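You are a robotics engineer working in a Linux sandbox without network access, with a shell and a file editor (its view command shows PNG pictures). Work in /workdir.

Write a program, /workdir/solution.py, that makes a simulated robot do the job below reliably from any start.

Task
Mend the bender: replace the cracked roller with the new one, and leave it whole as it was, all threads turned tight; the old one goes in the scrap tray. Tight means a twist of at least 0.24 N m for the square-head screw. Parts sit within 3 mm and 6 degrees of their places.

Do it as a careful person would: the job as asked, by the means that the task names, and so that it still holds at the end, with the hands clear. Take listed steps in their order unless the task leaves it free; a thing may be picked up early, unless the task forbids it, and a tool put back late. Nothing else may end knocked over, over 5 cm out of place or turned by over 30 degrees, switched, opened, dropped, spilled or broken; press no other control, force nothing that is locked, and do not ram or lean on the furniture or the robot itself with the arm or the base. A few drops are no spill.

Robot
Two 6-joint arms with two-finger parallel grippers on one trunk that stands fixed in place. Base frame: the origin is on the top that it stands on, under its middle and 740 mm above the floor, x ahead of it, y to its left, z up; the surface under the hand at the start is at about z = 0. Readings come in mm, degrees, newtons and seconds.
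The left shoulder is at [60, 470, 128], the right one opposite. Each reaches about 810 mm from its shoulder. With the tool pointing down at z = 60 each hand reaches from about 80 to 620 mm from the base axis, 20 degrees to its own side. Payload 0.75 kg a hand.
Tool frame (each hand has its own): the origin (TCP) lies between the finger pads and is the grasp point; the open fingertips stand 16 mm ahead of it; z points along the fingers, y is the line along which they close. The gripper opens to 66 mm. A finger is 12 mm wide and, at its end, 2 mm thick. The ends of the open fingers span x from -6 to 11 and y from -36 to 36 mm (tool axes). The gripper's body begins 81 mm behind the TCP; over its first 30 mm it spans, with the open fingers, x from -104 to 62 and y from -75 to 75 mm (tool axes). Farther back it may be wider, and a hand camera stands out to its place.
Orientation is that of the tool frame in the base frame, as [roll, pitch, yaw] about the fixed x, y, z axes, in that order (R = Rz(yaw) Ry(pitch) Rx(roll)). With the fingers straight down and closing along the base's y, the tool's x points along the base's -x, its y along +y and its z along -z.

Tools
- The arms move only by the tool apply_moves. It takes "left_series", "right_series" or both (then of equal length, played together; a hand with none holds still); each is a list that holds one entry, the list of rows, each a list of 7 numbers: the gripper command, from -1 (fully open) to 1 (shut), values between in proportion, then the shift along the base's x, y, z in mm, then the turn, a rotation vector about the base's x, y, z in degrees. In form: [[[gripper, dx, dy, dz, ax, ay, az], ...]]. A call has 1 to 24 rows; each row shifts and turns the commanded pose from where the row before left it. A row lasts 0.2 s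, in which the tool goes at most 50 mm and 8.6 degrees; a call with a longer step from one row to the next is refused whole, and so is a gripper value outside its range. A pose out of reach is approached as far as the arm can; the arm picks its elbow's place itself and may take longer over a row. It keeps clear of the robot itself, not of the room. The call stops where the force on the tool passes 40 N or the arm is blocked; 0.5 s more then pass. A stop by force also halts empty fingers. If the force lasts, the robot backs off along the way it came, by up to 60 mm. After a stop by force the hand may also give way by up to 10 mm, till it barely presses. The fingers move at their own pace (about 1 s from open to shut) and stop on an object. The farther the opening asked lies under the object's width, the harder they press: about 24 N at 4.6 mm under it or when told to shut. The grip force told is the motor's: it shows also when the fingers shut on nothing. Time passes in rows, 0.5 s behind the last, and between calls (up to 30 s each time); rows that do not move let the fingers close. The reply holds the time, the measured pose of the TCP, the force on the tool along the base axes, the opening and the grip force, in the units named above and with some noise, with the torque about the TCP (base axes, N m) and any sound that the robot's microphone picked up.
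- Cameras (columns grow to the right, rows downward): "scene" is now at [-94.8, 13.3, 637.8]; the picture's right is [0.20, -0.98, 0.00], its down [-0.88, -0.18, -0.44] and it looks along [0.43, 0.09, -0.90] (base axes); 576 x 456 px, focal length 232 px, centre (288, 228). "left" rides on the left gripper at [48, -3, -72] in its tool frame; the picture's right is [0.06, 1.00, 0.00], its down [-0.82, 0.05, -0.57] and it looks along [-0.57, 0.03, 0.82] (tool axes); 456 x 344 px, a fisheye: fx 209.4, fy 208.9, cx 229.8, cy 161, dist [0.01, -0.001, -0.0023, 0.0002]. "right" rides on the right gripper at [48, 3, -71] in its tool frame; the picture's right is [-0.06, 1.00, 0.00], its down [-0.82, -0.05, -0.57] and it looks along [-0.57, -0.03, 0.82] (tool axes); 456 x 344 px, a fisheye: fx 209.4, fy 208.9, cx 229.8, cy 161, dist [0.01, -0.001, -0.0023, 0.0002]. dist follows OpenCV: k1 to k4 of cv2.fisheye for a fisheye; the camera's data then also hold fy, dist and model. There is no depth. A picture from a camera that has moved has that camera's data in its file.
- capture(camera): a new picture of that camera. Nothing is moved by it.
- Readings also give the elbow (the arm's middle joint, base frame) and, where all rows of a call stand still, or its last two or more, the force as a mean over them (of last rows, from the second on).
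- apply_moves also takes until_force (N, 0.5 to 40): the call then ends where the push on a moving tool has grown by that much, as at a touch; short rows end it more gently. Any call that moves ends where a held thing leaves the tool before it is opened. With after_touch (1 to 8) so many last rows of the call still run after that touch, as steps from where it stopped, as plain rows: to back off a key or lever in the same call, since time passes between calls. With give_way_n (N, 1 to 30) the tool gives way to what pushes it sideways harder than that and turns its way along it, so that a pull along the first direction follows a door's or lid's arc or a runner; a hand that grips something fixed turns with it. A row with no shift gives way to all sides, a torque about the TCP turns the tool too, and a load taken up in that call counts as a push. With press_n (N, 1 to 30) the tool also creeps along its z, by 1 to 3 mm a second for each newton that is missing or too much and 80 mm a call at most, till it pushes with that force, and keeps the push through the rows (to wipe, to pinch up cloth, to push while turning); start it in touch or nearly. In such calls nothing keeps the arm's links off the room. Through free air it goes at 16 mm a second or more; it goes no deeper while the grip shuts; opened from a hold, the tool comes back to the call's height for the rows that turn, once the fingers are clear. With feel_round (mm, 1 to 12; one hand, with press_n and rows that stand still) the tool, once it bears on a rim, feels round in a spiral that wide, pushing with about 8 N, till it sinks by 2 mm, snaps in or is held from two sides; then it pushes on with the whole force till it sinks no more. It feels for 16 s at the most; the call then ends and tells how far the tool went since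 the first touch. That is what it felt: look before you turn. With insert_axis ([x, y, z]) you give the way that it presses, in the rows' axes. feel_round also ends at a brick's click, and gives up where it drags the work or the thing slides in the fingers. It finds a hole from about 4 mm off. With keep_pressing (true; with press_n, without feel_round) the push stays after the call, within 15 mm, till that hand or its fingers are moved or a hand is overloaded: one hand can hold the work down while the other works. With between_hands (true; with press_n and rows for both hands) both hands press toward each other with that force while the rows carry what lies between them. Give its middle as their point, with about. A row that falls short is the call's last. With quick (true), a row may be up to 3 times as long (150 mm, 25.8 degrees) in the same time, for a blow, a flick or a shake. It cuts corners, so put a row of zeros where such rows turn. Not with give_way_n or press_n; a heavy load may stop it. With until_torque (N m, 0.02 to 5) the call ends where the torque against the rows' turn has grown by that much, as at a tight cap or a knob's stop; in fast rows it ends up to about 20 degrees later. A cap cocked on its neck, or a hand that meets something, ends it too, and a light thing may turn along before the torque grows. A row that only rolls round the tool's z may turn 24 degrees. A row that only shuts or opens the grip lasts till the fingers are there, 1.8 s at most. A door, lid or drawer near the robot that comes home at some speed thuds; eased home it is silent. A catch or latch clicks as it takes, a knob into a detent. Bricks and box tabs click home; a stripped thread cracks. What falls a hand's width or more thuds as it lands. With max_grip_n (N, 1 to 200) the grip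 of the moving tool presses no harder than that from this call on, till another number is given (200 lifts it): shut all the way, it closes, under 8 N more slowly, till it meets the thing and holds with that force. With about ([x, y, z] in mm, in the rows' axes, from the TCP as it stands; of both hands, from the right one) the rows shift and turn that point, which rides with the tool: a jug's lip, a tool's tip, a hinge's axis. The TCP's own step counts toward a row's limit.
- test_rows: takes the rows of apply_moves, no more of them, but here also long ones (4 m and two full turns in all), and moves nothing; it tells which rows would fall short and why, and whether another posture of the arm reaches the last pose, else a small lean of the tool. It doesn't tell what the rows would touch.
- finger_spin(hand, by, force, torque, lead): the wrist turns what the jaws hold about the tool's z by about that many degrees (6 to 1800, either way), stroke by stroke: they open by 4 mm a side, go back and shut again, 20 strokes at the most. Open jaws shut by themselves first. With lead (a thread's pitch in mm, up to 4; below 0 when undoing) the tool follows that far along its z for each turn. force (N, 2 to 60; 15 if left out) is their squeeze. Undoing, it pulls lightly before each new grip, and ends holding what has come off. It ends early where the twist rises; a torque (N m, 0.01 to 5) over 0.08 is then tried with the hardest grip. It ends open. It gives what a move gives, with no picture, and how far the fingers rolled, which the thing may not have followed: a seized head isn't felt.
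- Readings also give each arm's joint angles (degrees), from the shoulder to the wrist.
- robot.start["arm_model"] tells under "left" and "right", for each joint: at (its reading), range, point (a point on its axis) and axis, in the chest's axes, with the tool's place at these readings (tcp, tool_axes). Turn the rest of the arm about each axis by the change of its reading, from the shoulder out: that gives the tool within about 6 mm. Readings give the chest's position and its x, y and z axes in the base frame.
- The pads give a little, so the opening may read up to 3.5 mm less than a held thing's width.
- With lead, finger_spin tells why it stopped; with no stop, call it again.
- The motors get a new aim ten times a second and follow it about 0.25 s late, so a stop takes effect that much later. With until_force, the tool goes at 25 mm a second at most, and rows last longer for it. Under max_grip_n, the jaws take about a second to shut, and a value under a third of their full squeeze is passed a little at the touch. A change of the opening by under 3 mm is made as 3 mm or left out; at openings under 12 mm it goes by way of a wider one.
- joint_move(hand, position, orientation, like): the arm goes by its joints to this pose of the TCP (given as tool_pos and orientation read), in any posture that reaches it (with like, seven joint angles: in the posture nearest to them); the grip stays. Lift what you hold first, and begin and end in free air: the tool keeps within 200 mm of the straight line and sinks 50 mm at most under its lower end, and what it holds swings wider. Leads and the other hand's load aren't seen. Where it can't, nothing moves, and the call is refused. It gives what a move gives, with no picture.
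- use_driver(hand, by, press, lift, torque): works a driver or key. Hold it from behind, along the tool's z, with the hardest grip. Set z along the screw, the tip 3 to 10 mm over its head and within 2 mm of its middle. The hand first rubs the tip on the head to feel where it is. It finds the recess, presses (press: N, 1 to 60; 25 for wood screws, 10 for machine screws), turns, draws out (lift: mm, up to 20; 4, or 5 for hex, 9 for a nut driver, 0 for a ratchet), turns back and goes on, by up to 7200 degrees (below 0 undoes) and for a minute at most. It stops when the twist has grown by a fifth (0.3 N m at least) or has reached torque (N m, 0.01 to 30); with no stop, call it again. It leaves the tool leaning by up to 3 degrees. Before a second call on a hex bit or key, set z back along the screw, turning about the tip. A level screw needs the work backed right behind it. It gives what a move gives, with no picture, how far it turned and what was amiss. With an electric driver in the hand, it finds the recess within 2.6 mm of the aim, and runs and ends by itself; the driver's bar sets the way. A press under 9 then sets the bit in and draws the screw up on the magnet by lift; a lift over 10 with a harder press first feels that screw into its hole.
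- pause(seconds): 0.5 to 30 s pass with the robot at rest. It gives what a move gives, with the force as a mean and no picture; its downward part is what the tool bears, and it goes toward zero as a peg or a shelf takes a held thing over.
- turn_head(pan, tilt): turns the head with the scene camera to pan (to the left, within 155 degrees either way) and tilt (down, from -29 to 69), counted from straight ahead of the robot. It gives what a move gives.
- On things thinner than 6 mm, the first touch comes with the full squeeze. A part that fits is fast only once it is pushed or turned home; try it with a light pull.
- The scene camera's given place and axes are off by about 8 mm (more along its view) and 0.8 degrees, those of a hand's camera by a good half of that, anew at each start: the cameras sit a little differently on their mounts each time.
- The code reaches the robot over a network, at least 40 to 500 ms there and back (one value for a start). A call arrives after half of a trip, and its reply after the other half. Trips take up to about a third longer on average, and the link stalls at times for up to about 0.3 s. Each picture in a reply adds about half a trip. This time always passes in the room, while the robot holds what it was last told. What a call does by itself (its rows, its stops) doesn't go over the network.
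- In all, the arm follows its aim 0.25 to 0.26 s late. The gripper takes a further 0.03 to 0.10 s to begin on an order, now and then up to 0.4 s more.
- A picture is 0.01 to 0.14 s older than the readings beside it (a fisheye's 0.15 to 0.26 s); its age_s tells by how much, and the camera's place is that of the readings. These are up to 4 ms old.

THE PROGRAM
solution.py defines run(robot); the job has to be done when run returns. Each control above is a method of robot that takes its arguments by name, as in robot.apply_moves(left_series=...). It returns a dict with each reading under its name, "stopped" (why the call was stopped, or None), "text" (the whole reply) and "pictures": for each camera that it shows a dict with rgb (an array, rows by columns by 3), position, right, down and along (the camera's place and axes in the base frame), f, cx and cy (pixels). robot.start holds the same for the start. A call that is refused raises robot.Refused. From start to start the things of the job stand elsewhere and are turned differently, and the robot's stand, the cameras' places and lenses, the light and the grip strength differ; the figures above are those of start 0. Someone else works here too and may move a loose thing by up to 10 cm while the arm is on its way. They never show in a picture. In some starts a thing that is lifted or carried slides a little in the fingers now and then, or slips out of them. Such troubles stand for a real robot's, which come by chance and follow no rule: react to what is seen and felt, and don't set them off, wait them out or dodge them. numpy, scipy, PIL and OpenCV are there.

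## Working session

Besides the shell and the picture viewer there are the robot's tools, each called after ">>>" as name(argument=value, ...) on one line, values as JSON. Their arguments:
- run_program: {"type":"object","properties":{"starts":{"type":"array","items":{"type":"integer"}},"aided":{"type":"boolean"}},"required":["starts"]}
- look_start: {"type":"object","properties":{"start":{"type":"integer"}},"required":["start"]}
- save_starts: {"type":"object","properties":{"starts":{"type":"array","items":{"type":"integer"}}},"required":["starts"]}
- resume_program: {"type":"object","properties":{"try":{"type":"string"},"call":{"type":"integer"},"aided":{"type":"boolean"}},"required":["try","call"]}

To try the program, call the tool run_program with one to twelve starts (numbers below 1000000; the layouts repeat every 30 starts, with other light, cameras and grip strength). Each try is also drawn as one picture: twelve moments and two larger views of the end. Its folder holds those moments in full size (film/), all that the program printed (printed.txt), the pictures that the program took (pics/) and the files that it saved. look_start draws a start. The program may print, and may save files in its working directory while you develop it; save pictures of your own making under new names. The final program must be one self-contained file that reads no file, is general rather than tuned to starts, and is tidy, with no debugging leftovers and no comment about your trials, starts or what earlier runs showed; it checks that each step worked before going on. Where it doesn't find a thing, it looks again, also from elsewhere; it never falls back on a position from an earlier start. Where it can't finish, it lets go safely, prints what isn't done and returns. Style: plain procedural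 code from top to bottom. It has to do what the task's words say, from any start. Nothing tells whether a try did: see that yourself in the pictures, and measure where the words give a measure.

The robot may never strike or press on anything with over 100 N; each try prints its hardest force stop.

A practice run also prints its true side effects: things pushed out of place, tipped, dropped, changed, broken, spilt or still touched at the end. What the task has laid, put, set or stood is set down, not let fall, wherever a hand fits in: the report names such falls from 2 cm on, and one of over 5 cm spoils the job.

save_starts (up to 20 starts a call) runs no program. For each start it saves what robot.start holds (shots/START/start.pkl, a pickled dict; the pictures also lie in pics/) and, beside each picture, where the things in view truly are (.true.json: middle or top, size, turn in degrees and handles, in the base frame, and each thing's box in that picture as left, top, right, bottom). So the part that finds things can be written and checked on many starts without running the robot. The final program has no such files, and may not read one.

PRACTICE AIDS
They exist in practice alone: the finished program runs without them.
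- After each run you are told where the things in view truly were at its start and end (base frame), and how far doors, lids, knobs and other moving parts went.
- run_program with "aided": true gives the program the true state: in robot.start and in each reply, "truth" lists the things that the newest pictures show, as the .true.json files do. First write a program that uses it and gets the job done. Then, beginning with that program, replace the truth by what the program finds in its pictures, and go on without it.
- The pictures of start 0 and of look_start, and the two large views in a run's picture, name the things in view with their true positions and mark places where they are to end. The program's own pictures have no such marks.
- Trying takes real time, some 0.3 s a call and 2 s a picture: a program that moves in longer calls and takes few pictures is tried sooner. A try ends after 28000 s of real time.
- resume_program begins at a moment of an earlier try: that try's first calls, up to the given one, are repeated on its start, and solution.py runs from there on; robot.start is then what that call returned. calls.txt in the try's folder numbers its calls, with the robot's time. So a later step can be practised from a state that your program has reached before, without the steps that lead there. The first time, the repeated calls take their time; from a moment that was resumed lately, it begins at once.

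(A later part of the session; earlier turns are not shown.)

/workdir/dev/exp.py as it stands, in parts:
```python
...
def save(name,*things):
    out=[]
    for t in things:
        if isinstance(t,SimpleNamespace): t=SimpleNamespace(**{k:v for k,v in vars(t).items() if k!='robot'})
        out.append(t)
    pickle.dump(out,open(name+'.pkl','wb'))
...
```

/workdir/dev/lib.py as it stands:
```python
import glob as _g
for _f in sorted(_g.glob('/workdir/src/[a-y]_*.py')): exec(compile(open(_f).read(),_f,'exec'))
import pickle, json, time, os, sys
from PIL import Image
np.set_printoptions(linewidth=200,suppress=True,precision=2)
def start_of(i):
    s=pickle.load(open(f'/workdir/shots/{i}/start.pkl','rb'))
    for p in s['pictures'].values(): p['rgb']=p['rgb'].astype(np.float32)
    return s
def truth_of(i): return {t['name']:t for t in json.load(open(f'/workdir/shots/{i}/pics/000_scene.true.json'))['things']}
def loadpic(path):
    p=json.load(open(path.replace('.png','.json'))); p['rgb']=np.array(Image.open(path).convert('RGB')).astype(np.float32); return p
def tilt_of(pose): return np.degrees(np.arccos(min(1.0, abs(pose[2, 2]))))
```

```bash
cd /workdir && sed -n 1040,1560p solution.py
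```

```text
    """The least and the greatest heading over the screw that the wrist allows, a multiple of 90 degrees apart."""
    ahead = 180 - heading_of(shop.bench)
    wrist, turned = (posture(arm, screw_grip(shop, ahead + more, 100), 10)[5] for more in (0, 1))
    headings = [heading for heading in range(-360, 721, 90) if abs(wrist + (heading - ahead) * (turned - wrist)) < 166]
    return headings[0], headings[-1]


def come_down_on_screw(shop, arm, grip, tolerance, opening=46):
    hover = lifted(grip, 97 - grip[2, 3])
    set_jaws(arm, opening)
    for _ in range(4):
        settle(arm, hover)
        look(shop, arm)
        if level_gap(tool_pose(arm), hover) > tolerance:
            settle_within(arm, hover, tolerance)
        go(arm, grip, 5.0)
        if level_gap(tool_pose(arm), grip) < tolerance + 0.4 and abs(tool_pose(arm)[2, 3] - grip[2, 3]) < 2.0:
            return
        go(arm, hover, 8.0)
    come_down(arm, grip)


def shut_on_head(arm):
    """Shut the jaws on the screw; where they catch its wider flange, again from higher up."""
    for _ in range(2):
        set_jaws(arm, 0)
        if arm.width < HEAD_WIDTH + 3.5:
            return
        set_jaws(arm, 34)
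        check_way(arm, settle(arm, lifted(tool_pose(arm), 2.5)))
    set_jaws(arm, 0)


def grip_afresh(shop, arm, heading, back, height):
    """Open the jaws, turn them back by so much to this heading and shut them on the head again."""
    set_jaws(arm, 40)
    check_way(arm, roll(arm, back))
    grip = screw_grip(shop, heading, height)
    for _ in range(4):
        check_way(arm, settle(arm, grip))
        if level_gap(tool_pose(arm), grip) < 2.0 and abs(tool_pose(arm)[2, 3] - height) < 2.0:
            break
    shut_on_head(arm)


def undo_screw(shop):
    """Turn the screw out of its thread. It stays standing in the disc."""
    arm = use(shop, nearest_arm(shop, shop.bench))
    first, last = stroke_ends(shop, arm)
    look_from(shop, arm, screw_grip(shop, first, 130))
    come_down_on_screw(shop, arm, screw_grip(shop, first, TIGHT_GRIP + min(5.0, PITCH * shop.undone / 360)), 1.2)
    shut_on_head(arm)
    while True:
        rise = PITCH * np.clip(THREAD - shop.undone - 180, 0, last - first) / 360
        check_grip(arm, HEAD_WIDTH, roll(arm, last - first, rise))
        shop.undone += last - first
        if shop.undone > THREAD + 270:
            break
        grip_afresh(shop, arm, first, first - last, min(LOOSE_GRIP, TIGHT_GRIP + PITCH * shop.undone / 360))
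    shop.undone = THREAD
    let_go(arm, 40)
    return True


def centre_disc(shop, arm, heading):
    """If the disc lies off the post, shut the jaws on it along that way, which pushes it to the middle."""
    for _ in range(5):
        sights = (see_disc(look_from(shop, arm, screw_grip(shop, heading + turn, 130)), shop.bench) for turn in (0, 90, -90))
        offset = next((sight for sight in sights if sight is not None), None)
        if offset is None:
            raise Trouble("the disc does not show on the lever")
        if np.linalg.norm(offset) < 2.5:
            return
        across_it = heading + wrap(np.degrees(np.arctan2(offset[1], offset[0])) + 90 - heading, 180)
        travel(arm, screw_grip(shop, across_it, 110))
        come_down_on_screw(shop, arm, screw_grip(shop, across_it, 66, 4), 1.0, OPENING)
        set_jaws(arm, 34)
        let_go(arm, OPENING, 35)


def centre_screw(shop, arm, heading, nudge):
    """Shut the jaws on the loose screw from two sides in turn, which stands it upright over its hole."""
    found = 0
    for side in (-90, 0) * 3:
        come_down_on_screw(shop, arm, moved(screw_grip(shop, heading + side, LOOSE_GRIP), nudge), 0.7)
        set_jaws(arm, 0)
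        if arm.width > HEAD_WIDTH + 1.5:
            set_jaws(arm, 26)
            roll(arm, -25)
            set_jaws(arm, 0)
            roll(arm, 25)
        found = found + 1 if abs(arm.width - HEAD_WIDTH) < 1.5 else 0
        if found >= 2 and side == 0:
            return
        let_go(arm, 46, 16)
    raise Trouble("the jaws do not find the screw's head")


def run_screw_in(shop):
    """Start the screw in its thread and turn it down till it bears on the disc."""
    if shop.attempt and not put_lever_back(shop):
        return False
    arm = use(shop, nearest_arm(shop, shop.bench))
    last, first = stroke_ends(shop, arm)
    centre_disc(shop, arm, (first + last) / 2)
    look_from(shop, arm, screw_grip(shop, first - 90, 130))
    centre_screw(shop, arm, first, 1.1 * STAR[max(0, shop.attempt - 1) % len(STAR)])
    go(arm, lifted(tool_pose(arm), -3), 2.0)
    for turned in range(0, int(THREAD + 720), first - last):
        if turned:
            grip_afresh(shop, arm, first, first - last, max(TIGHT_GRIP, LOOSE_GRIP - PITCH * turned / 360))
        stopped = roll(arm, last - first, -PITCH * (first - last) / 360, 12.0, until_torque=0.15)
        check_grip(arm, HEAD_WIDTH)
        shop.undone -= first - last
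        if stopped:
            shop.flats = heading_of(np.linalg.inv(shop.bench) @ tool_pose(arm))
            let_go(arm, 40)
            return shop.undone < 360 or not undo_screw(shop)
    raise Trouble("the screw has not taken its thread")


def tighten_screw(shop):
    """Twist the screw till the torque, less the wrist's own friction, is well over what is asked."""
    arm = use(shop, nearest_arm(shop, shop.bench))
    middle = np.mean(stroke_ends(shop, arm))
    heading = middle + wrap(shop.flats - middle, 90)
    travel(arm, screw_grip(shop, heading + 12, 105))
    friction = []
    for _ in range(3):
        roll(arm, -4)
        friction.append(arm.torque[2])
    come_down_on_screw(shop, arm, screw_grip(shop, heading, TIGHT_GRIP, (1.5, 0.5, 2.5)[shop.attempt % 3]), 0.8)
    shut_on_head(arm)
    if abs(arm.width - HEAD_WIDTH) > 1.5:
        shop.flats += 15 if arm.width > HEAD_WIDTH else 0
        raise Trouble("the jaws are not on the flats of the screw's head")
    twist = 0.0
    for _ in range(20):
        roll(arm, -4)
        twist = max(twist, arm.torque[2] - max(0.0, np.mean(friction)))
        if arm.width < HEAD_WIDTH + 0.7:
            shop.flats = heading_of(np.linalg.inv(shop.bench) @ tool_pose(arm))
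        if twist > 0.42 or arm.width > HEAD_WIDTH + 1.6:        # the head's corners prise the jaws apart
            break
    roll(arm, 3)
    let_go(arm, 40)
    print(f"The screw was twisted with {twist:.2f} N m.")
    return twist > (0.36 if shop.attempt < 2 else 0.29)


# ---------------------------------------------------------------- the lever, with the disc and the screw riding on its eye

BAR_WIDTH = 21.7
LEVER_GRIP = pointing_down((0, -64, 51), 270) @ frame((-2, 0, 0))       # in the lever's axes, where it balances
ASIDE = frame((70, -14, -0.5), (0, 0, -29))                             # on its rest and its pin, clear of the post


def find_lever(shop):
    """Measure the lever and its disc from two sides; the arm is left over the place to grip."""
    arm = use(shop, nearest_arm(shop, shop.lever @ LEVER_GRIP))
    set_jaws(arm, OPENING)
    side = min((0, 180), key=lambda side: abs(wrap(heading_of(shop.lever) + side - 180)))
    level = frame(shop.lever[:3, 3] * (1, 1, 0), (0, 0, heading_of(shop.lever)))
    pictures = [look_from(shop, arm, level @ pointing_down((0, -95, 140), side) @ frame((-8, 0, 0)))]
    guess, score = best_match(pictures[0], carry(level, (0, -95, 46)), 230, 2, LEVER_PATTERN, range(0, 360, 2))
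    lever = see_lever(pictures, guess, None, (6, 6, 0.5, 0.3, 0.1, 3)) if score > 0.4 else None
    if lever is None:
        shop.lever = search_table(shop, "lever")
        raise Trouble("the lever is not where it was left")
    shop.lever = lever
    pictures.append(look_from(shop, arm, lifted(lever @ LEVER_GRIP, 55)))
    cocked = see_lever(pictures, lever, None, (6, 6, 6, 4, 0.1, 3))
    lever = cocked if cocked is not None and cocked[2, 3] > 4 else see_lever(pictures, lever, None, (6, 6, 0.3, 0.3, 0.1, 3))
    if lever is None:
        raise Trouble("the lever's outline does not show")
    shop.lever, shop.disc = lever, see_disc(pictures[0], lever)
    return arm


def see_held_lever(shop, arm):
    picture = look(shop, arm)
    lever = see_lever([picture], held_pose(arm), shop.disc, (1, 0.05, 0.5, 4, 0.05, 2))
    if lever is not None:
        arm.held = np.linalg.inv(tool_pose(arm)) @ lever
    shop.lever = held_pose(arm)


def lift_lever(shop, arm):
    """Grip the lever and lift it level till its eye is above the post."""
    grip = shop.lever @ LEVER_GRIP
    set_jaws(arm, 48)
    settle_within(arm, lifted(grip, 22), 2.0)
    come_down(arm, grip)
    check_grip(arm, BAR_WIDTH, set_jaws(arm, 0))
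    look(shop, arm)
    arm.held, arm.load = np.linalg.inv(tool_pose(arm)) @ shop.lever, 5.4
    level = frame(shop.lever[:3, 3] * (1, 1, 0), (0, 0, heading_of(shop.lever)))
    for height in (26, 30, 34):
        check_grip(arm, BAR_WIDTH, put(arm, lifted(level, height)))
        see_held_lever(shop, arm)
        if shop.lever[2, 3] > 20:
            return True
    check_grip(arm, BAR_WIDTH, put(arm, level))
    let_go(arm, 48)
    return False


def put_lever_aside(shop, arm):
    aside = shop.bench @ ASIDE
    check_grip(arm, BAR_WIDTH, put(arm, lifted(aside, 25), 10.0))
    see_held_lever(shop, arm)
    check_grip(arm, BAR_WIDTH, put(arm, lifted(aside, -3)))
    shop.lever = held_pose(arm)
    let_go(arm, 48)


def lies_at(lever, goal, slack, angle):
    return level_gap(lever, goal) < slack and abs(wrap(heading_of(lever) - heading_of(goal))) < angle and lever[2, 3] < 4


def take_lever_off(shop):
    arm = find_lever(shop)
    if lies_at(shop.lever, shop.bench @ ASIDE, 12, 10):
        return True
    if lift_lever(shop, arm):
        put_lever_aside(shop, arm)
    else:
        shop.undone = THREAD - 360
        undo_screw(shop)
    return False


def straighten_lever(shop, arm):
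    """Shut the jaws on the bar where it should lie, which swings it there about the post."""
    grip = shop.bench @ frame((0, -32, 3)) @ LEVER_GRIP
    set_jaws(arm, OPENING)
    travel(arm, lifted(grip, 22))
    look(shop, arm)
    settle_within(arm, lifted(grip, 22), 0.8)
    come_down(arm, grip)
    set_jaws(arm, 17)
    let_go(arm, 48)


def put_lever_back(shop):
    arm = find_lever(shop)
    if lies_at(shop.lever, shop.bench, 2.8, 9):
        if abs(carry(np.linalg.inv(shop.bench) @ shop.lever, (0, -95, 0))[0]) < 1.5 + 0.1 * shop.attempt:
            return True
        straighten_lever(shop, arm)
    elif lift_lever(shop, arm):
        hover = shop.bench @ frame((0, -0.5, 21))
        check_grip(arm, BAR_WIDTH, put(arm, lifted(hover, 4), 10.0))
        see_held_lever(shop, arm)
        line_up(arm, hover, 34, BAR_WIDTH, lambda: see_held_lever(shop, arm))
        for along in (0, 6, -5, 3, 0):         # sliding to and fro takes the eye off the post's rim
            check_grip(arm, BAR_WIDTH, put(arm, shop.bench @ frame((0, along, -1)), 4.0))
        shop.lever = shop.bench
        let_go(arm, 48)
    return False


# ---------------------------------------------------------------- the rollers

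ROLLER_WIDTH = 49.8
ROLLER_POINTS = np.vstack([25 * outward(np.arange(0.0, 360, 45)), np.zeros(3)])


def middle_of(roller):
    return carry(roller, 11 * UP)


def on_rim(roller):
    return roller[2, 2] < 0.5


def clears_faces(grip, roller):
    """Whether jaws in this pose would shut across the roller's round side."""
    return abs(grip[:3, 1] @ roller[:3, 2]) < 0.2


def roller_grips(pose, lean=0):
    middle = middle_of(pose) + (-2 if on_rim(pose) else 2) * UP
    grips = [pointing_down(middle, heading) @ frame(turn=(0, lean, 0)) @ frame((-2, 0, -10)) for heading in range(0, 360, 15)]
    return [grip for grip in grips if clears_faces(grip, pose)]


def choose_grip(shop, age, goal):
    """The arm and the grip for the roller: upright, and by an arm that also reaches the goal, if that can be."""
    things = obstacles(shop, without=[age])
    able = [arm for arm in shop.arms if best_pose(shop, [arm], roller_grips(goal), things)]
    takers, tall = [arm for arm in able if arm is not shop.giver], [thing for thing in things if thing[3] > 100]
    for arms, leans, near in ((takers, [0], things), (able, [0], things), (shop.arms, [0], things),
                              (shop.arms, [-20, 20], things), (shop.arms, [-35, 35], things), (shop.arms, [0], tall)):
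        grips = [grip for lean in leans for grip in roller_grips(shop.rollers[age], lean)]
        fresh = [grip for grip in grips if all(abs(wrap(heading_of(grip) - blind)) > 35 for blind in shop.blind[-2:])]
        choice = best_pose(shop, arms, fresh, near) or best_pose(shop, arms, grips, near)
        if choice:
            return choice
    raise Trouble(f"no hand gets at the {age} roller")


def see_lying_roller(shop, arm, age):
    """Measure the roller under the hand; returns how far it is from where it was thought to be."""
    picture, near = without_disc(look(shop, arm), shop.lever), frame(middle_of(shop.rollers[age]) * (1, 1, 0))
    pose = see_roller(picture, age, near, 125, (0, 6, 12, 22, 34, 46), 2)
    if pose is None:
        pose = see_roller_on_rim(shop, picture, age, near)
    if pose is None:
        shop.blind.append(heading_of(tool_pose(arm)))
        raise Trouble(f"the {arm.name} hand's camera does not find the {age} roller")
    shop.rollers[age] = pose
    return level_gap(frame(middle_of(pose)), near)


def go_over_roller(shop, age, goal):
    """Find the things on the table anew and bring an open hand just over the roller; returns the arm and its grip."""
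    shop.tray, shop.key = search_table(shop, "tray"), search_table(shop, "key", needed=False)
    for name in shop.loose:
        pose = search_table(shop, name, needed=name == age)
        shop.rollers.update({} if pose is None else {name: pose})
    for _ in range(5):
        arm, grip = choose_grip(shop, age, goal())
        set_jaws(use(shop, arm), OPENING)
        travel(arm, within_reach(arm, lifted(grip, 115)))
        for from_near in (False, True, True):
            before = shop.rollers[age]
            error = see_lying_roller(shop, arm, age)
            grip = moved(grip, middle_of(shop.rollers[age]) - middle_of(before))
            grip = lifted(grip, max(0.0, 20 - grip[2, 3]))
            room = elbow_room(carry(grip, hand_points(OPENING)), obstacles(shop, without=[age]))
            if error > 20 or room <= 0 or not clears_faces(grip, shop.rollers[age]):
                break
            check_way(arm, go(arm, lifted(grip, 45)))
            if from_near and error < 6:
                return arm, grip
    raise Trouble(f"no grip is found on the {age} roller")


def see_held_roller(shop, arm, age, tilt=4.0):
    """Measure how the roller sits in the jaws; returns whether it shows near where it was."""
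    picture = look(shop, arm)
    pose = see_roller(picture, age, held_pose(arm), 46, (-10, -5, 0, 5), tilt)
    if pose is not None:
        arm.held = np.linalg.inv(tool_pose(arm)) @ pose
    return pose is not None


def take_roller(shop, arm, age, grip):
    settle_within(arm, lifted(grip, 26), 2.0)
    come_down(arm, grip)
    check_grip(arm, ROLLER_WIDTH, set_jaws(arm, 0))
    arm.held, arm.load = np.linalg.inv(tool_pose(arm)) @ shop.rollers[age], 2.8
    shop.loose.add(age)
    if on_rim(shop.rollers[age]):       # it is to be set down leaning by 45 degrees, from where it settles on its face
        arm.held = frame(middle_of(arm.held), (0, -135, 0)) @ frame((0, 0, -25))
    else:
        see_held_roller(shop, arm, age, 0.5)


def pose_to_place(shop, arm, age, place):
    """The tool pose with the most room that stands the held roller on this place; None if there is none."""
    poses = [place @ frame(turn=(0, 0, heading)) @ np.linalg.inv(arm.held) for heading in range(0, 360, 15)]
    choice = best_pose(shop, [arm], poses, obstacles(shop, without=[age]))
    return choice and choice[1]


def carry_roller(shop, arm, age, end):
    """Lift the roller and carry it to just over this tool pose."""
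    points = np.vstack([hand_points(ROLLER_WIDTH), carry(arm.held, ROLLER_POINTS)])
    way = low_way(arm, end, points, obstacles(shop, without=[age]))
    for extra in (0, 6):
        check_grip(arm, ROLLER_WIDTH, go(arm, lifted(way[0], extra), 6.0))
        if tool_pose(arm)[2, 3] > way[0][2, 3] - 5:
            break
    check_grip(arm, ROLLER_WIDTH, follow(arm, way_through(arm, way[1:])))
    see_held_roller(shop, arm, age)


def upright(arm, place):
    """The held roller's pose when it stands on this place, turned as it is now."""
    return frame(place[:3, 3], (0, 0, heading_of(held_pose(arm))))


def set_roller_down(shop, arm, age, place):
    place = upright(arm, place)
    check_grip(arm, ROLLER_WIDTH, put(arm, lifted(place, 10)))
    check_grip(arm, ROLLER_WIDTH, put(arm, lifted(place, -3), 4.0))
    shop.rollers[age] = place
    let_go(arm, 62, 45)


def hand_over(shop, giver, age, goal):
    """Set the held roller down where the other arm reaches it too, near the way to the goal."""
    shop.giver, taker = giver, next(arm for arm in shop.arms if arm is not giver)
    things, here = obstacles(shop, without=[age]), shop.rollers[age]
    places = [frame((x, y, 0)) for x in range(110, 400, 20) for y in range(-80, 81, 20)]
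    for place in sorted(places, key=lambda p: level_gap(p, here) + level_gap(p, goal) + abs(p[1, 3])):
        if elbow_room(carry(place, ROLLER_POINTS), things) > 22 and best_pose(shop, [taker], roller_grips(place), things):
            end = pose_to_place(shop, giver, age, place)
            if end is not None:
                carry_roller(shop, giver, age, end)
                return set_roller_down(shop, giver, age, place)
    raise Trouble("there is no place to hand the roller over")


def in_tray(shop, pose):
    return (np.abs((np.linalg.inv(shop.tray) @ pose)[:2, 3]) < (58, 43)).all()


def scrap_old_roller(shop):
    if "old" in shop.loose:
        shop.tray, shop.rollers["old"] = search_table(shop, "tray"), search_table(shop, "old")
        if in_tray(shop, shop.rollers["old"]):
            return True
    arm, grip = go_over_roller(shop, "old", lambda: lifted(shop.tray, 4))
    take_roller(shop, arm, "old", grip)
    for _ in range(3):
        floor = lifted(shop.tray, 4)
        end = pose_to_place(shop, arm, "old", floor)
        if end is None or on_rim(shop.rollers["old"]):
            hand_over(shop, arm, "old", floor)
            return False
        carry_roller(shop, arm, "old", lifted(end, 44))
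        shop.tray = see_tray(look(shop, arm), shop.tray)
        if level_gap(shop.tray, floor) < 20:
            set_roller_down(shop, arm, "old", floor)
            return False
    raise Trouble("the scrap tray does not stay put")


def lower_over_post(shop, arm, seat):
    """Line the held roller up with the post and slide it down; returns whether it went on."""
    for nudge in STAR:
        target = moved(seat, 2 * nudge)
        if posture(arm, lifted(target, 47) @ np.linalg.inv(arm.held), 14) is None:
            break
        seen = line_up(arm, lifted(target, 43), 0, ROLLER_WIDTH, lambda: see_held_roller(shop, arm, "new"))
        for slide in STAR:
            check_grip(arm, ROLLER_WIDTH, put(arm, moved(target, 3 * slide + 26 * UP), 4.0))
            if held_pose(arm)[2, 3] < POST_TOP - 4.5:
                break
        swivelled = (not see_held_roller(shop, arm, "new") and seen) or held_pose(arm)[2, 2] < np.cos(np.radians(8))
        if held_pose(arm)[2, 3] < POST_TOP - 3.5 and not swivelled:
            for push in (2, 7):
                check_grip(arm, ROLLER_WIDTH, put(arm, lifted(target, -push)))
                if held_pose(arm)[2, 3] < seat[2, 3] + 3:
                    break
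            return True
        check_grip(arm, ROLLER_WIDTH, put(arm, lifted(target, 47)))
        if swivelled:
            break
    return False


def fit_new_roller(shop):
    def is_seated():
        return level_gap(shop.rollers["new"], seat) < 3 and shop.rollers["new"][2, 3] < PLATE_TOP + 4

    seat = lifted(shop.bench, PLATE_TOP)
    shop.backdrop = shop.backdrop or next(table_views(shop, False))
    arm, grip = go_over_roller(shop, "new", lambda: seat)
    if is_seated():
        return True
    take_roller(shop, arm, "new", grip)
    end = pose_to_place(shop, arm, "new", seat)
    if end is None or on_rim(shop.rollers["new"]):
        hand_over(shop, arm, "new", seat)
        return False
    carry_roller(shop, arm, "new", end)
    if not lower_over_post(shop, arm, upright(arm, seat)):
        hand_over(shop, arm, "new", seat)
        return False
    shop.rollers["new"] = seat
    let_go(arm, 62, 60)
    see_lying_roller(shop, arm, "new")
    return is_seated()


# ---------------------------------------------------------------- the job

STEPS = [("find the bender", survey, 3),        # what is to be done, how, and in how many attempts at the most
         ("undo the screw", undo_screw, 6),
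         ("take the lever off", take_lever_off, 8),
         ("put the cracked roller in the scrap tray", scrap_old_roller, 12),
         ("fit the new roller", fit_new_roller, 12),
         ("put the lever back", put_lever_back, 12),
         ("run the screw in", run_screw_in, 9),
         ("tighten the screw", tighten_screw, 10)]


def keep_trying(shop, step, attempts):
    """Run a step till it has seen or felt that it is done."""
    shop.setbacks = 0
    for shop.attempt in range(attempts):
        try:
            if step(shop):
                return True
        except (Trouble, shop.robot.Refused) as trouble:
            print(f"Setback: {trouble}.")
            shop.setbacks += 1
            for arm in shop.arms:
                with suppress(Trouble, shop.robot.Refused):
                    free_hand(arm)
                arm.in_step = False
    return False


def run(robot):
    shop = SimpleNamespace(robot=robot, arms=[make_arm(robot, "left"), make_arm(robot, "right")], head=None,
                           gains={}, blind=[], giver=None, backdrop=None, scene_error=np.zeros(3), undone=0.0, loose={"new"})
    for done, (_, step, attempts) in enumerate(STEPS):
        if not keep_trying(shop, step, attempts):
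            print("Not done:", "; ".join(what for what, _, _ in STEPS[done:]) + ".")
            break
    else:
        print("The bender is mended.")
    for arm in shop.arms:
        with suppress(Trouble, robot.Refused):
            park(arm)
```

View /workdir/runs/064_start2028/film.png

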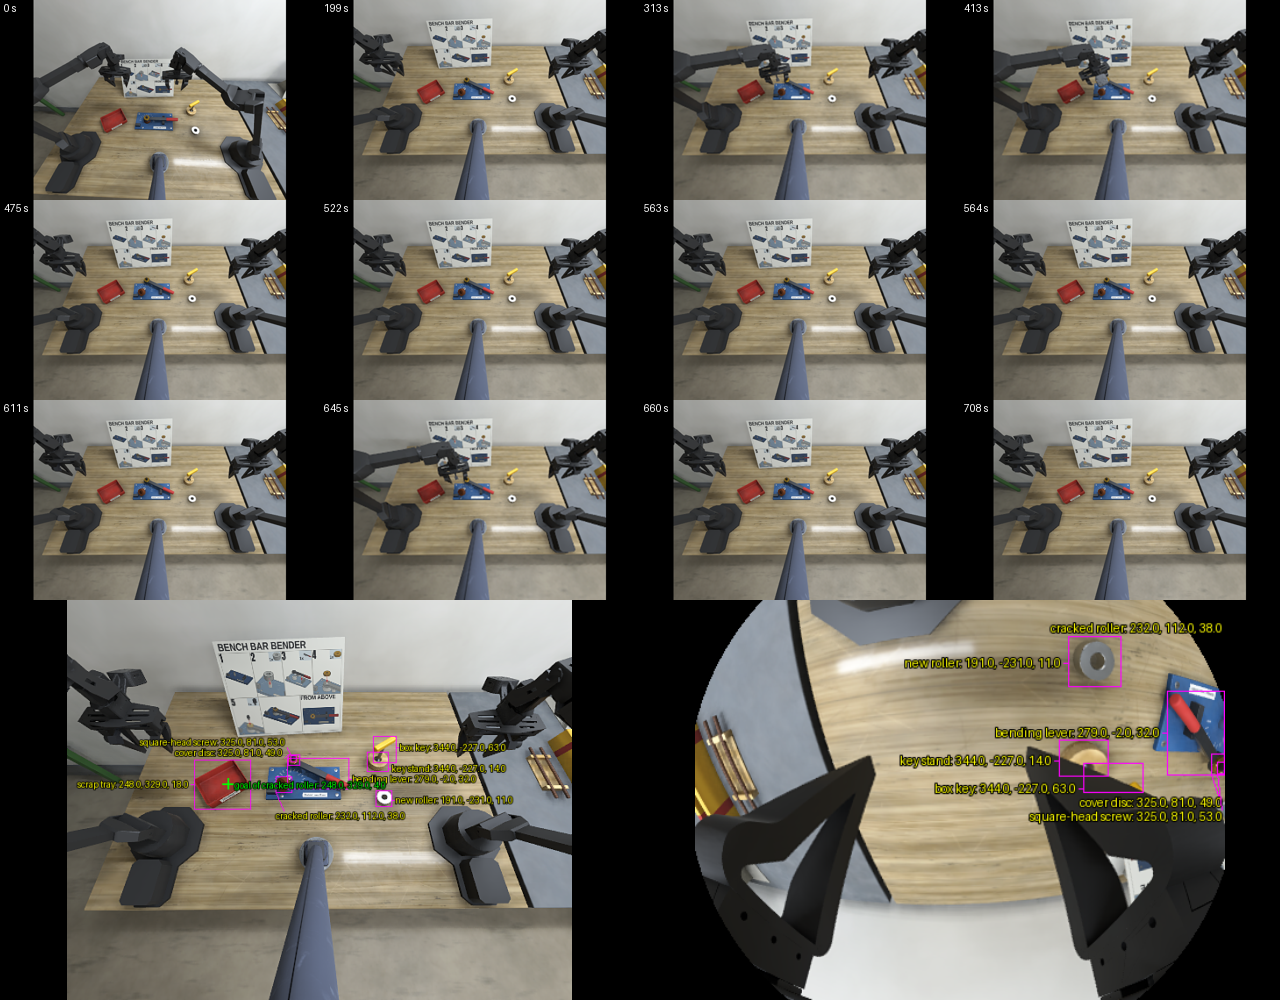

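```bash
cd /workdir && ls runs/064_start2028 runs/064_start2028/film && ls runs/064_start2028/pics | grep png | tr '\n' ' ' && ls dev src 2>/dev/null && cat dev/lg.sh && sed -n 130,260p runs/064_start2028/calls.txt | cut -c1-200
```

```text
runs/064_start2028:
calls.txt
film
film.png
pics
printed.txt
solution.py

runs/064_start2028/film:
00_0s.png
01_199s.png
02_313s.png
03_413s.png
04_475s.png
05_522s.png
06_563s.png
07_564s.png
08_611s.png
09_645s.png
10_660s.png
11_708s.png
000_left.png 000_right.png 000_scene.png 005_left.png 011_right.png 015_scene.png 019_right.png 024_left.png 030_left.png 035_left.png 091_left.png 096_left.png 103_left.png 107_left.png 110_left.png 120_left.png 124_left.png 128_scene.png 129_scene.png 130_scene.png 134_left.png 137_left.png 144_left.png 153_scene.png 154_scene.png 155_scene.png 156_scene.png 157_scene.png 158_scene.png 163_left.png 170_left.png 174_left.png 178_left.png 183_left.png 188_left.png 191_left.png 197_scene.png 198_scene.png 199_scene.png 200_scene.png 201_scene.png 202_scene.png 206_left.png 212_left.png 216_left.png 220_left.png 226_left.png 230_left.png 234_left.png 241_scene.png 242_scene.png 243_scene.png 244_scene.png 245_scene.png 246_scene.png 250_left.png 255_left.png 260_left.png 264_left.png 269_left.png 274_left.png 278_left.png 284_scene.png 285_scene.png 286_scene.png 287_scene.png 288_scene.png 289_scene.png 293_left.png 298_left.png 303_left.png 306_left.png 311_left.png 315_left.png 319_left.png 326_scene.png 327_scene.png 328_scene.png 329_scene.png 330_scene.png 331_scene.png 335_left.png 340_left.png 344_left.png 349_left.png 352_left.png 357_left.png 360_scene.png 361_scene.png 362_scene.png 363_scene.png 364_scene.png 365_scene.png 369_left.png 374_left.png 377_left.png 382_left.png 387_left.png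 390_left.png 395_left.png 398_scene.png 399_scene.png 400_scene.png 401_scene.png 402_scene.png 403_scene.png 407_left.png 412_left.png 416_left.png 419_left.png 425_left.png 429_left.png 432_left.png 438_scene.png 439_scene.png 440_scene.png 441_scene.png 442_scene.png 443_scene.png 447_left.png 452_left.png 456_left.png 459_left.png 465_left.png 469_left.png 472_scene.png 473_scene.png 474_scene.png 475_scene.png 476_scene.png 477_scene.png 481_left.png 486_left.png 490_left.png 493_left.png 498_left.png 503_left.png 506_left.png 512_scene.png 513_scene.png 514_scene.png 515_scene.png 516_scene.png 517_scene.png 522_left.png 527_left.png 531_left.png 534_left.png 540_left.png 545_left.png 549_left.png 555_scene.png 556_scene.png 557_scene.png 558_scene.png 559_scene.png 560_scene.png 564_left.png 569_left.png 573_left.png 577_left.png 582_left.png 587_left.png 591_left.png dev:
__pycache__
aided.py
an1.py
an2.py
ba.py
ba2.py
brief.sh
build.py
cam.py
col.py
data.py
drive.py
driver_solution.py
exp.py
final.py
final_v7.py
fing.py
fing2.py
hooks.py
kin.py
lg.sh
lib.py
mont.py
rect.py
show.py
solution_dev.py
sub.py
t_cast.py
t_disc.py
t_false.py
t_hand.py
t_key.py
t_l2.py
t_lev.py
t_lever.py
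t_off.py
t_plate.py
t_reg.py
t_rim.py
t_roll.py
t_scene.py
t_seat.py
t_swivel.py
t_wb.py
t_wood.py
undo_driver_last.py

src:
a_geom.py
b_arm.py
c_see.py
d_find.py
e_room.py
f_look.py
g_job.py
#!/bin/bash
# usage: lg.sh run  -> compact log
grep -v " spot \| undo \|lever match\|seat True" /workdir/runs/$1/log.txt | sed 's/stopped in row/row/; s/; the commanded.*//' | cut -c1-${2:-150}
130 200.2 s capture
131 200.3 s capture
132 204.0 s apply_moves
133 206.6 s apply_moves
134 207.7 s pause
135 208.8 s pause
136 208.8 s capture
137 210.5 s apply_moves
138 211.3 s apply_moves
139 214.3 s apply_moves
140 215.3 s pause
141 216.4 s pause
142 216.5 s capture
143 218.2 s apply_moves
144 221.0 s apply_moves
145 222.1 s pause
146 222.1 s capture
147 224.1 s apply_moves
148 225.1 s pause
149 225.2 s capture
150 226.9 s apply_moves
151 228.1 s apply_moves
152 230.9 s apply_moves
153 231.9 s pause
154 232.0 s capture
155 233.7 s apply_moves
156 236.0 s apply_moves
157 237.1 s pause
158 237.2 s capture
159 239.1 s apply_moves
160 240.1 s pause
161 240.2 s capture
162 241.8 s apply_moves
163 243.5 s apply_moves
164 244.5 s apply_moves
165 245.3 s joint_move
166 247.8 s apply_moves
167 248.0 s capture
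168 248.2 s capture
169 248.4 s capture
170 248.7 s capture
171 248.9 s capture
172 249.0 s capture
173 253.0 s apply_moves
174 255.6 s apply_moves
175 256.6 s pause
176 256.7 s capture
177 258.4 s apply_moves
178 259.2 s apply_moves
179 262.1 s apply_moves
180 263.2 s pause
181 263.3 s capture
182 265.0 s apply_moves
183 267.4 s apply_moves
184 268.4 s pause
185 268.5 s capture
186 270.3 s apply_moves
187 271.4 s pause
188 272.5 s pause
189 272.5 s capture
190 274.2 s apply_moves
191 275.4 s apply_moves
192 278.0 s apply_moves
193 279.1 s pause
194 279.1 s capture
195 280.9 s apply_moves
196 283.3 s apply_moves
197 284.4 s pause
198 284.4 s capture
199 286.4 s apply_moves
200 287.4 s pause
201 288.5 s pause
202 288.6 s capture
203 290.1 s apply_moves
204 291.9 s apply_moves
205 292.9 s apply_moves
206 293.6 s joint_move
207 296.2 s apply_moves
208 296.3 s capture
209 296.6 s capture
210 296.8 s capture
211 297.0 s capture
212 297.2 s capture
213 297.4 s capture
214 301.4 s apply_moves
215 303.9 s apply_moves
216 305.2 s pause
217 305.2 s capture
218 306.8 s apply_moves
219 307.6 s apply_moves
220 310.6 s apply_moves
221 311.6 s pause
222 311.7 s capture
223 313.3 s apply_moves
224 315.6 s apply_moves
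225 316.7 s pause
226 316.8 s capture
227 318.6 s apply_moves
228 319.6 s pause
229 320.7 s pause
230 320.8 s capture
231 322.4 s apply_moves
232 323.6 s apply_moves
233 326.1 s apply_moves
234 327.2 s pause
235 327.2 s capture
236 328.8 s apply_moves
237 331.2 s apply_moves
238 332.3 s pause
239 332.4 s capture
240 334.2 s apply_moves
241 335.3 s pause
242 336.4 s pause
243 336.4 s capture
244 337.9 s apply_moves
245 339.6 s apply_moves
246 340.6 s apply_moves
247 341.4 s joint_move
248 344.0 s apply_moves
249 344.0 s capture
250 344.3 s capture
251 344.4 s capture
252 344.6 s capture
253 344.8 s capture
254 344.9 s capture
255 348.5 s apply_moves
256 351.1 s apply_moves
257 352.2 s pause
258 352.2 s capture
259 353.8 s apply_moves
260 354.6 s apply_moves
```

```bash
cd /workdir && cat dev/mont.py | head -40; cat dev/build.py; cat dev/hooks.py | head -120; cat dev/drive.py | head -80; python3 - <<'E'
from PIL import Image
names="137 144 163 170 174 178 183 188 191".split()
ims=[Image.open(f"/workdir/runs/064_start2028/pics/{n}_left.png") for n in names]
w,h=ims[0].size
M=Image.new("RGB",(3*w,3*h))
for i,im in enumerate(ims): M.paste(im,((i%3)*w,(i//3)*h))
M.save("/workdir/dev/m2028.png")
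E
```

```text
import sys,glob
from PIL import Image, ImageDraw
def mont(files,out,cols=4,scale=1.0,crop=None):
    ims=[Image.open(f).convert('RGB') for f in files]
    if crop: ims=[i.crop(crop) for i in ims]
    w,h=int(ims[0].width*scale),int(ims[0].height*scale)
    rows=(len(ims)+cols-1)//cols
    M=Image.new('RGB',(w*cols,h*rows))
    for n,(i,f) in enumerate(zip(ims,files)):
        i=i.resize((w,h),Image.LANCZOS); ImageDraw.Draw(i).text((3,3),f.split('/')[-1],fill=(255,0,255))
        M.paste(i,(w*(n%cols),h*(n//cols)))
    M.save(out)
if __name__=='__main__':
    out=sys.argv[1]; cols=int(sys.argv[2]); scale=float(sys.argv[3])
    crop=None if sys.argv[4]=='-' else tuple(map(int,sys.argv[4].split(',')))
    mont(sys.argv[5:],out,cols,scale,crop)
import glob,re
txt=[]
for f in sorted(glob.glob('/workdir/src/[a-y]_*.py')):
    s=open(f).read()
    s=''.join(l for l in s.splitlines(True) if not re.match(r'\s*note(_\w+)?\(',l))
    txt.append(s.strip('\n'))
s='\n\n\n'.join(txt)+'\n'
s=s.replace('    count = 0\n','')
s=re.sub(r'\n{4,}','\n\n\n',s)
open('/workdir/dev/final.py','w').write(s)
print(len(s.splitlines()),'lines; longest',max(map(len,s.splitlines())))
# dev logging: wraps the robot, keeps truth and per-picture data
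import inspect
TRUTH={}; META=[]; CALLS=[0]; NOW=[0]
def note(*a):
    o=[]
    for x in a:
        if isinstance(x,SimpleNamespace):
            T=tool_pose(x); o.append(f"[{x.name} {T[:3,3].round(1)} z{(T[:2,2]*57.3).round(1)} h{heading_of(T):.0f} F{x.force.round(0)} M{x.torque[2]:.2f} w{x.width}]")
        elif isinstance(x,dict): o.append(f"{x.get('centre')} yaw {x.get('yaw')} tilt {x.get('tilt')}")
        elif isinstance(x,np.ndarray): o.append(str(x.round(1)))
        else: o.append(str(x))
    print(f'#{CALLS[0]} {NOW[0]:.0f}s',*o,file=LOG,flush=True)
LOG=open('log.txt','a')
class Spy:
    def __init__(s,r): s.r=r; s.start=r.start; s.Refused=r.Refused
    def __getattr__(s,n):
        f=getattr(s.r,n)
        def g(**k):
            out=f(**k); CALLS[0]+=1; NOW[0]=out.get('time_s',NOW[0])
            for t in out.get('truth',[]) or []: TRUTH[t['name']]=t
            if n=='capture':
                META.append(dict(call=CALLS[0],name=k['camera'],pic={a:(np.array(b,np.uint8) if a=='rgb' else b) for a,b in out['pictures'][k['camera']].items()},truth={t['name']:t for t in out.get('truth',[]) or []},stack=[x.function for x in inspect.stack()[1:8]]))
            if out.get('stopped'): note('STOP',n,out['stopped'])
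            for l in out.get('text','').split('\n'):
                if any(w in l.lower() for w in ('sound','heard','short','reach')): note('TEXT',l[:200])
            return out
        return g
def dump():
    pickle.dump(META,open('meta.pkl','wb'))
def snapshot(shop,tag):
    d=dict(vars(shop)); d.pop('robot'); d['giver']=None; d['arms']=[{k:v for k,v in vars(a).items() if k!='robot'} for a in shop.arms]
    pickle.dump((d,CALLS[0],dict(TRUTH)),open(f'snap_{tag}.pkl','wb')); note('SNAP',tag)
def revive(robot,path):
    d,CALLS[0],t=pickle.load(open(path,'rb')); TRUTH.update(t)
    d['arms']=[SimpleNamespace(robot=robot,**a) for a in d['arms']]
    d.setdefault('gains',{}); d.setdefault('giver',None); d.setdefault('backdrop',None); d.setdefault('blind',[]); return SimpleNamespace(robot=robot,**d)
exec(open('/workdir/dev/lib.py').read())
exec(open('/workdir/dev/hooks.py').read())
import traceback
def note_look(shop,arm,count,before):
    META[-1].update(camera=tool_pose(arm)@arm.mount,tool=tool_pose(arm),n=count,bench=shop.bench,width=arm.width)
    jump=((np.linalg.inv(shop.bench)@tool_pose(arm))-before)[:3,3]
    if count and (count<60 or np.abs(jump).max()>3): note('look n',count,'jump',jump)
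    BENCH[0]=shop.bench
BENCH=[None]; TB=[None]; SL=open('settle.txt','a')
def note_settle(arm,e,sense,pose): print(f'#{CALLS[0]}',arm.name,'e',e.round(2),'sense',sense,'sag',arm.sag.round(2),'xyz',(tool_pose(arm)-pose)[:3,3].round(1),'h',round(heading_of(pose)),'z',round(pose[2,3]),arm.load,file=SL,flush=True)
def note_part(name,pose,score,share):
    t=TRUTH.get({'old':'cracked roller','new':'new roller','disc':'cover disc','lever':'bending lever'}[name]); e=''
    if t:
        if TB[0] is None: TB[0]=frame(np.array(TRUTH['bending lever']['centre'])*[1,1,0]+[0,95,0])
        P=TB[0]@np.linalg.inv(BENCH[0])@pose
        if name=='lever':
            T=frame(t['centre'],(0,0,t['yaw']+90))@frame((0,95.25,-32)); T[2,3]=TRUTH['cover disc']['centre'][2]-50.5
            e=f"err {(carry(P,(0,0,32))-T[:3,3]-(0,0,32)).round(1)} yaw {wrap(heading_of(P)-heading_of(T)):.1f} tilt {tilt_of(P):.1f}/{t['tilt']}"
        else: e=f"err {(carry(P,(0,0,50.5 if name=='disc' else 11))-t['centre']).round(1)} tilt {tilt_of(P):.1f}/{t['tilt']}"
        if name=='disc': s=TRUTH['square-head screw']; e+=f" screw {np.array(s['centre'])-t['centre']} {s['tilt']}"
    note(' see',name,(np.linalg.inv(BENCH[0])@pose)[:3,3],f'{score:.2f} {share:.2f}',e)
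def note_trouble(e): note('TROUBLE',e,[f'{f.name}:{f.lineno}' for f in traceback.extract_tb(e.__traceback__)][1:])
def drive(robot,resume=None,first=0,until=99,hook=None):
    robot=Spy(robot)
    for t in robot.start.get('truth',[]) or []: TRUTH[t['name']]=t
    try:
        if resume: shop=revive(robot,f'/workdir/runs/{resume}/snap_{first}.pkl'); TB[0]=shop.TB
        else: shop = SimpleNamespace(robot=robot, arms=[make_arm(robot, "left"), make_arm(robot, "right")], head=None, gains={}, blind=[], giver=None, backdrop=None, scene_error=np.zeros(3), undone=0.0, loose={"new"})
        if TB[0] is None and 'bending lever' in TRUTH: TB[0]=frame(np.array(TRUTH['bending lever']['centre'])*[1,1,0]+[0,95,0])
        shop.TB=TB[0]
        if hook: hook(shop)
        for k,(what,step,n) in enumerate(STEPS):
            if k<first or k>=until: continue
            snapshot(shop,k)
            if not keep_trying(shop,step,n): print('NOT DONE',what); note('NOT DONE',what); break
        for arm in shop.arms:
            with suppress(Trouble,robot.Refused): park(arm)
        note('END')
    finally: dump()
def breakaway(shop):
    arm = use(shop, nearest_arm(shop, shop.bench))
    middle = np.mean(stroke_ends(shop, arm))
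    heading = middle + wrap(shop.flats - middle, 90)
    travel(arm, screw_grip(shop, heading - 12, 105))
    for _ in range(4):
        roll(arm, 3); note('free',arm)
    come_down_on_screw(shop, arm, screw_grip(shop, heading, TIGHT_GRIP + 0.5, 1.5), 0.8)
    set_jaws(arm, 0)
    for _ in range(20):
        roll(arm, 2); rest(arm); take_picture(shop.robot,arm.name); note('back',arm,TRUTH['square-head screw'])
    let_go(arm,40); return True
def mz(arm,n=4):
    t=[arm.torque[2]]
    for _ in range(n):
        r=arm.robot.pause(seconds=0.5); take_readings(arm,r); t.append(arm.torque[2])
    return np.array(t),r
def curve(shop):
    arm = use(shop, nearest_arm(shop, shop.bench))
    heading = np.mean(stroke_ends(shop, arm)); heading=90*round(heading/90)
    look_from(shop,arm, screw_grip(shop, heading, 125))
    for d in (-4,-4,4,4):
        roll(arm, d); t,r=mz(arm); note('free',d,t*100,round(t.mean(),3))
    come_down_on_screw(shop, arm, screw_grip(shop, heading, TIGHT_GRIP + 0.5, 1.5), 0.8)
    set_jaws(arm, 0)
    for d in [-4]*6+[4]*10+[-4]*10:
        roll(arm, d); h=heading_of(tool_pose(arm)); w=arm.width; t,r=mz(arm,7); take_picture(shop.robot,'scene'); note(d,t*100,f'h {h:.1f} {heading_of(tool_pose(arm)):.1f} w {w} {arm.width}',TRUTH['square-head screw']['yaw'])
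    let_go(arm,40); return True
def inject(robot,p=0.012,most=4,only=None):
    """fault injection for practice: open the jaws for a moment at random carrying rows"""
    global play
    rng=np.random.default_rng(int(abs(robot.start['pictures']['scene']['rgb'].astype(float).sum()))); plain=play; n=[0]
    def faulty(arm,poses,then_grip=None,**o):
        if arm.held is not None and arm.grip>0.9 and not o and then_grip is None and n[0]<most and arm.width>15 and (only is None or (arm.load>4)==(only=='lever')):
            hit=np.flatnonzero(rng.random(len(poses))<p)
            if len(hit):
                k=hit[0]+1; n[0]+=1
                s=plain(arm,poses[:k])
                if s: return s
                note('DROP',(np.linalg.inv(BENCH[0])@held_pose(arm))[:3,3],'lever' if arm.load>4 else 'roller',[x.function for x in inspect.stack()[3:6]])
                plain(arm,[arm.command],then_grip=1-2*min(66,arm.width+9)/66); plain(arm,[arm.command],then_grip=1.0)
```

View /workdir/dev/m2028.png

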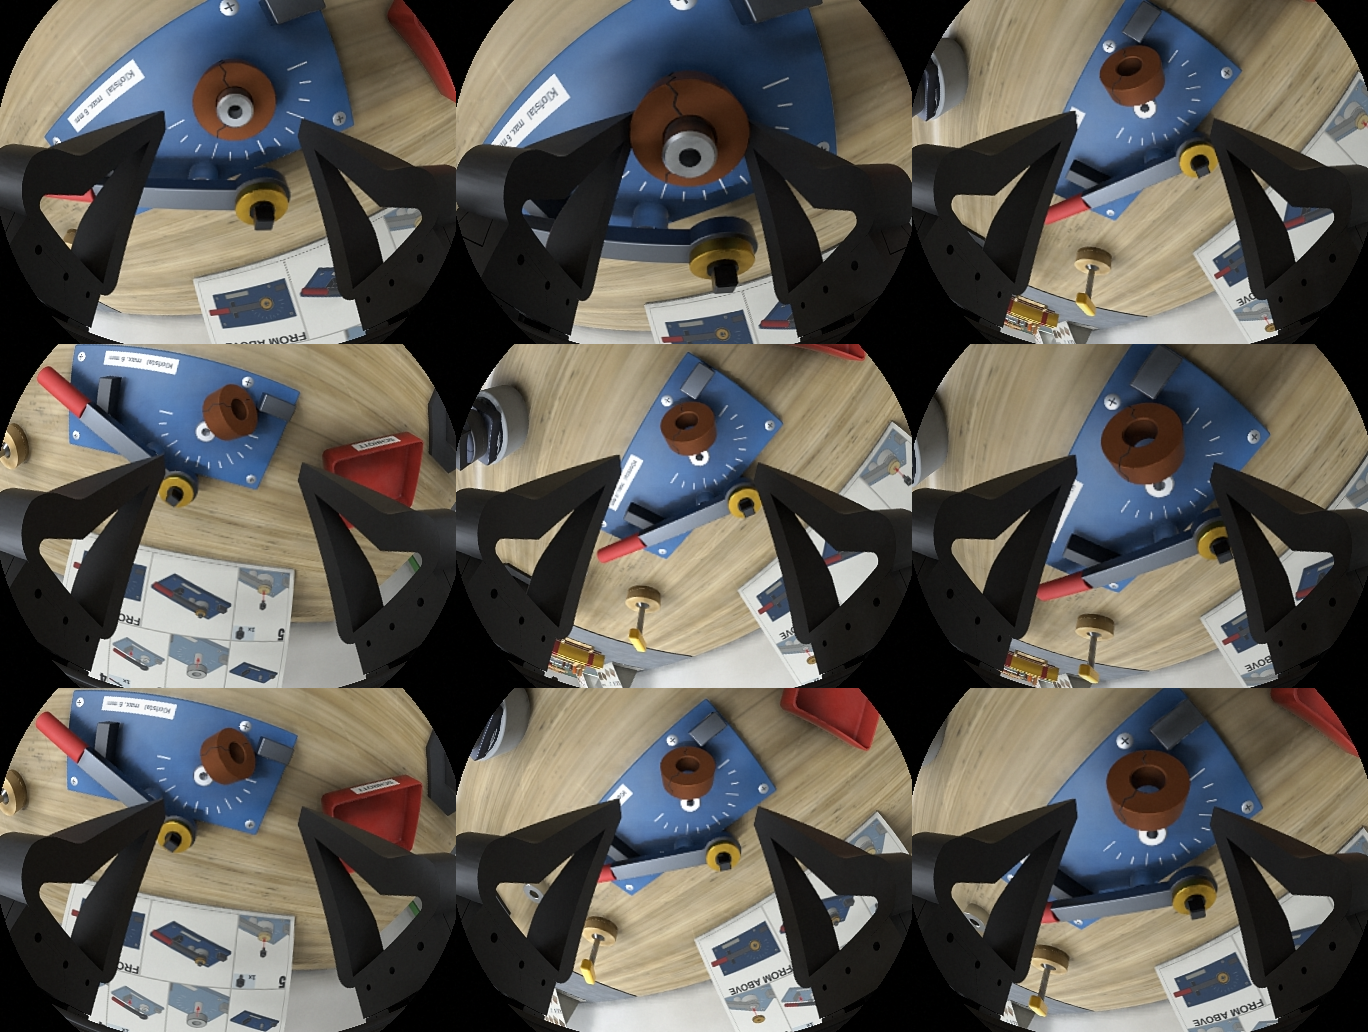

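```bash
cd /workdir && for s in 2022 2027; do ls runs/064_start$s/pics | grep png | tr '\n' ' '; echo; echo; done; sed -n 120,200p dev/drive.py; cat dev/lib.py | head -20; cat dev/driver_solution.py; diff <(cat src_v7/*.py) <(cat src/*.py) && echo src_same; wc -l src/*
```

```text
000_left.png 000_right.png 000_scene.png 006_left.png 012_right.png 015_scene.png 019_left.png 024_right.png 028_right.png 032_right.png 090_right.png 095_right.png 102_right.png 105_right.png 108_right.png 112_right.png 122_right.png 127_right.png 130_scene.png 131_scene.png 132_scene.png 136_left.png 139_left.png 146_left.png 154_scene.png 155_scene.png 156_scene.png 157_scene.png 158_scene.png 159_scene.png 164_left.png 170_left.png 174_left.png 177_left.png 184_left.png 192_scene.png 193_scene.png 194_scene.png 195_scene.png 196_scene.png 197_scene.png 201_left.png 207_left.png 211_left.png 217_left.png 225_scene.png 226_scene.png 227_scene.png 228_scene.png 229_scene.png 230_scene.png 234_left.png 239_left.png 245_left.png 248_left.png 254_left.png 262_scene.png 263_scene.png 264_scene.png 265_scene.png 266_scene.png 267_scene.png 271_left.png 276_left.png 279_left.png 283_left.png 289_left.png 294_left.png 297_left.png 304_scene.png 305_scene.png 306_scene.png 307_scene.png 308_scene.png 309_scene.png 310_scene.png 315_right.png 318_right.png 324_right.png 329_right.png 332_right.png 335_right.png 341_right.png 346_right.png 352_right.png 358_right.png 361_right.png 364_right.png 367_right.png 371_right.png 374_right.png 378_right.png 392_right.png 396_right.png 400_right.png 404_right.png 408_right.png 419_right.png 466_right.png 472_right.png 

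000_left.png 000_right.png 000_scene.png 006_left.png 012_right.png 015_scene.png 019_left.png 024_right.png 028_right.png 033_right.png 097_right.png 102_right.png 123_right.png 128_right.png 149_right.png 153_right.png 176_right.png 180_right.png 196_right.png 200_right.png 207_right.png 211_right.png 214_right.png 223_right.png 228_right.png 231_scene.png 232_scene.png 233_scene.png 238_left.png 241_left.png 248_left.png 253_left.png 255_left.png 263_scene.png 264_scene.png 265_scene.png 266_scene.png 267_scene.png 268_scene.png 269_scene.png 273_right.png 277_right.png 283_right.png 287_right.png 293_right.png 297_right.png 300_right.png 304_right.png 307_right.png 312_right.png 319_right.png 323_right.png 329_right.png 332_right.png 335_right.png 340_right.png 343_right.png 356_right.png 361_right.png 365_right.png 369_right.png 373_right.png 387_right.png 433_right.png 

            c=best_pose(shop,[arm],poses,things)
            if c: break
        note('STAND',place[:3,3],on)
        arm.held=fake
        global see_held_roller
        sh=see_held_roller; see_held_roller=lambda *a: False
        try:
            carry_roller(shop,arm,age,c[1]); place=upright(arm,place)
            put(arm,lifted(place,8)); put(arm,lifted(place,-4),3.0); let_go(arm,66,60)
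        finally: see_held_roller=sh
        raise Trouble('injected')
    STEPS[k]=(what,faulty,n)
import glob as _g
for _f in sorted(_g.glob('/workdir/src/[a-y]_*.py')): exec(compile(open(_f).read(),_f,'exec'))
import pickle, json, time, os, sys
from PIL import Image
np.set_printoptions(linewidth=200,suppress=True,precision=2)
def start_of(i):
    s=pickle.load(open(f'/workdir/shots/{i}/start.pkl','rb'))
    for p in s['pictures'].values(): p['rgb']=p['rgb'].astype(np.float32)
    return s
def truth_of(i): return {t['name']:t for t in json.load(open(f'/workdir/shots/{i}/pics/000_scene.true.json'))['things']}
def loadpic(path):
    p=json.load(open(path.replace('.png','.json'))); p['rgb']=np.array(Image.open(path).convert('RGB')).astype(np.float32); return p
def tilt_of(pose): return np.degrees(np.arccos(min(1.0, abs(pose[2, 2]))))
exec(open('/workdir/dev/drive.py').read())
def run(robot):
    drive(robot)
src_same
   80 src/a_geom.py
  228 src/b_arm.py
  231 src/c_see.py
  159 src/d_find.py
   89 src/e_room.py
  161 src/f_look.py
  636 src/g_job.py
 1584 total
```

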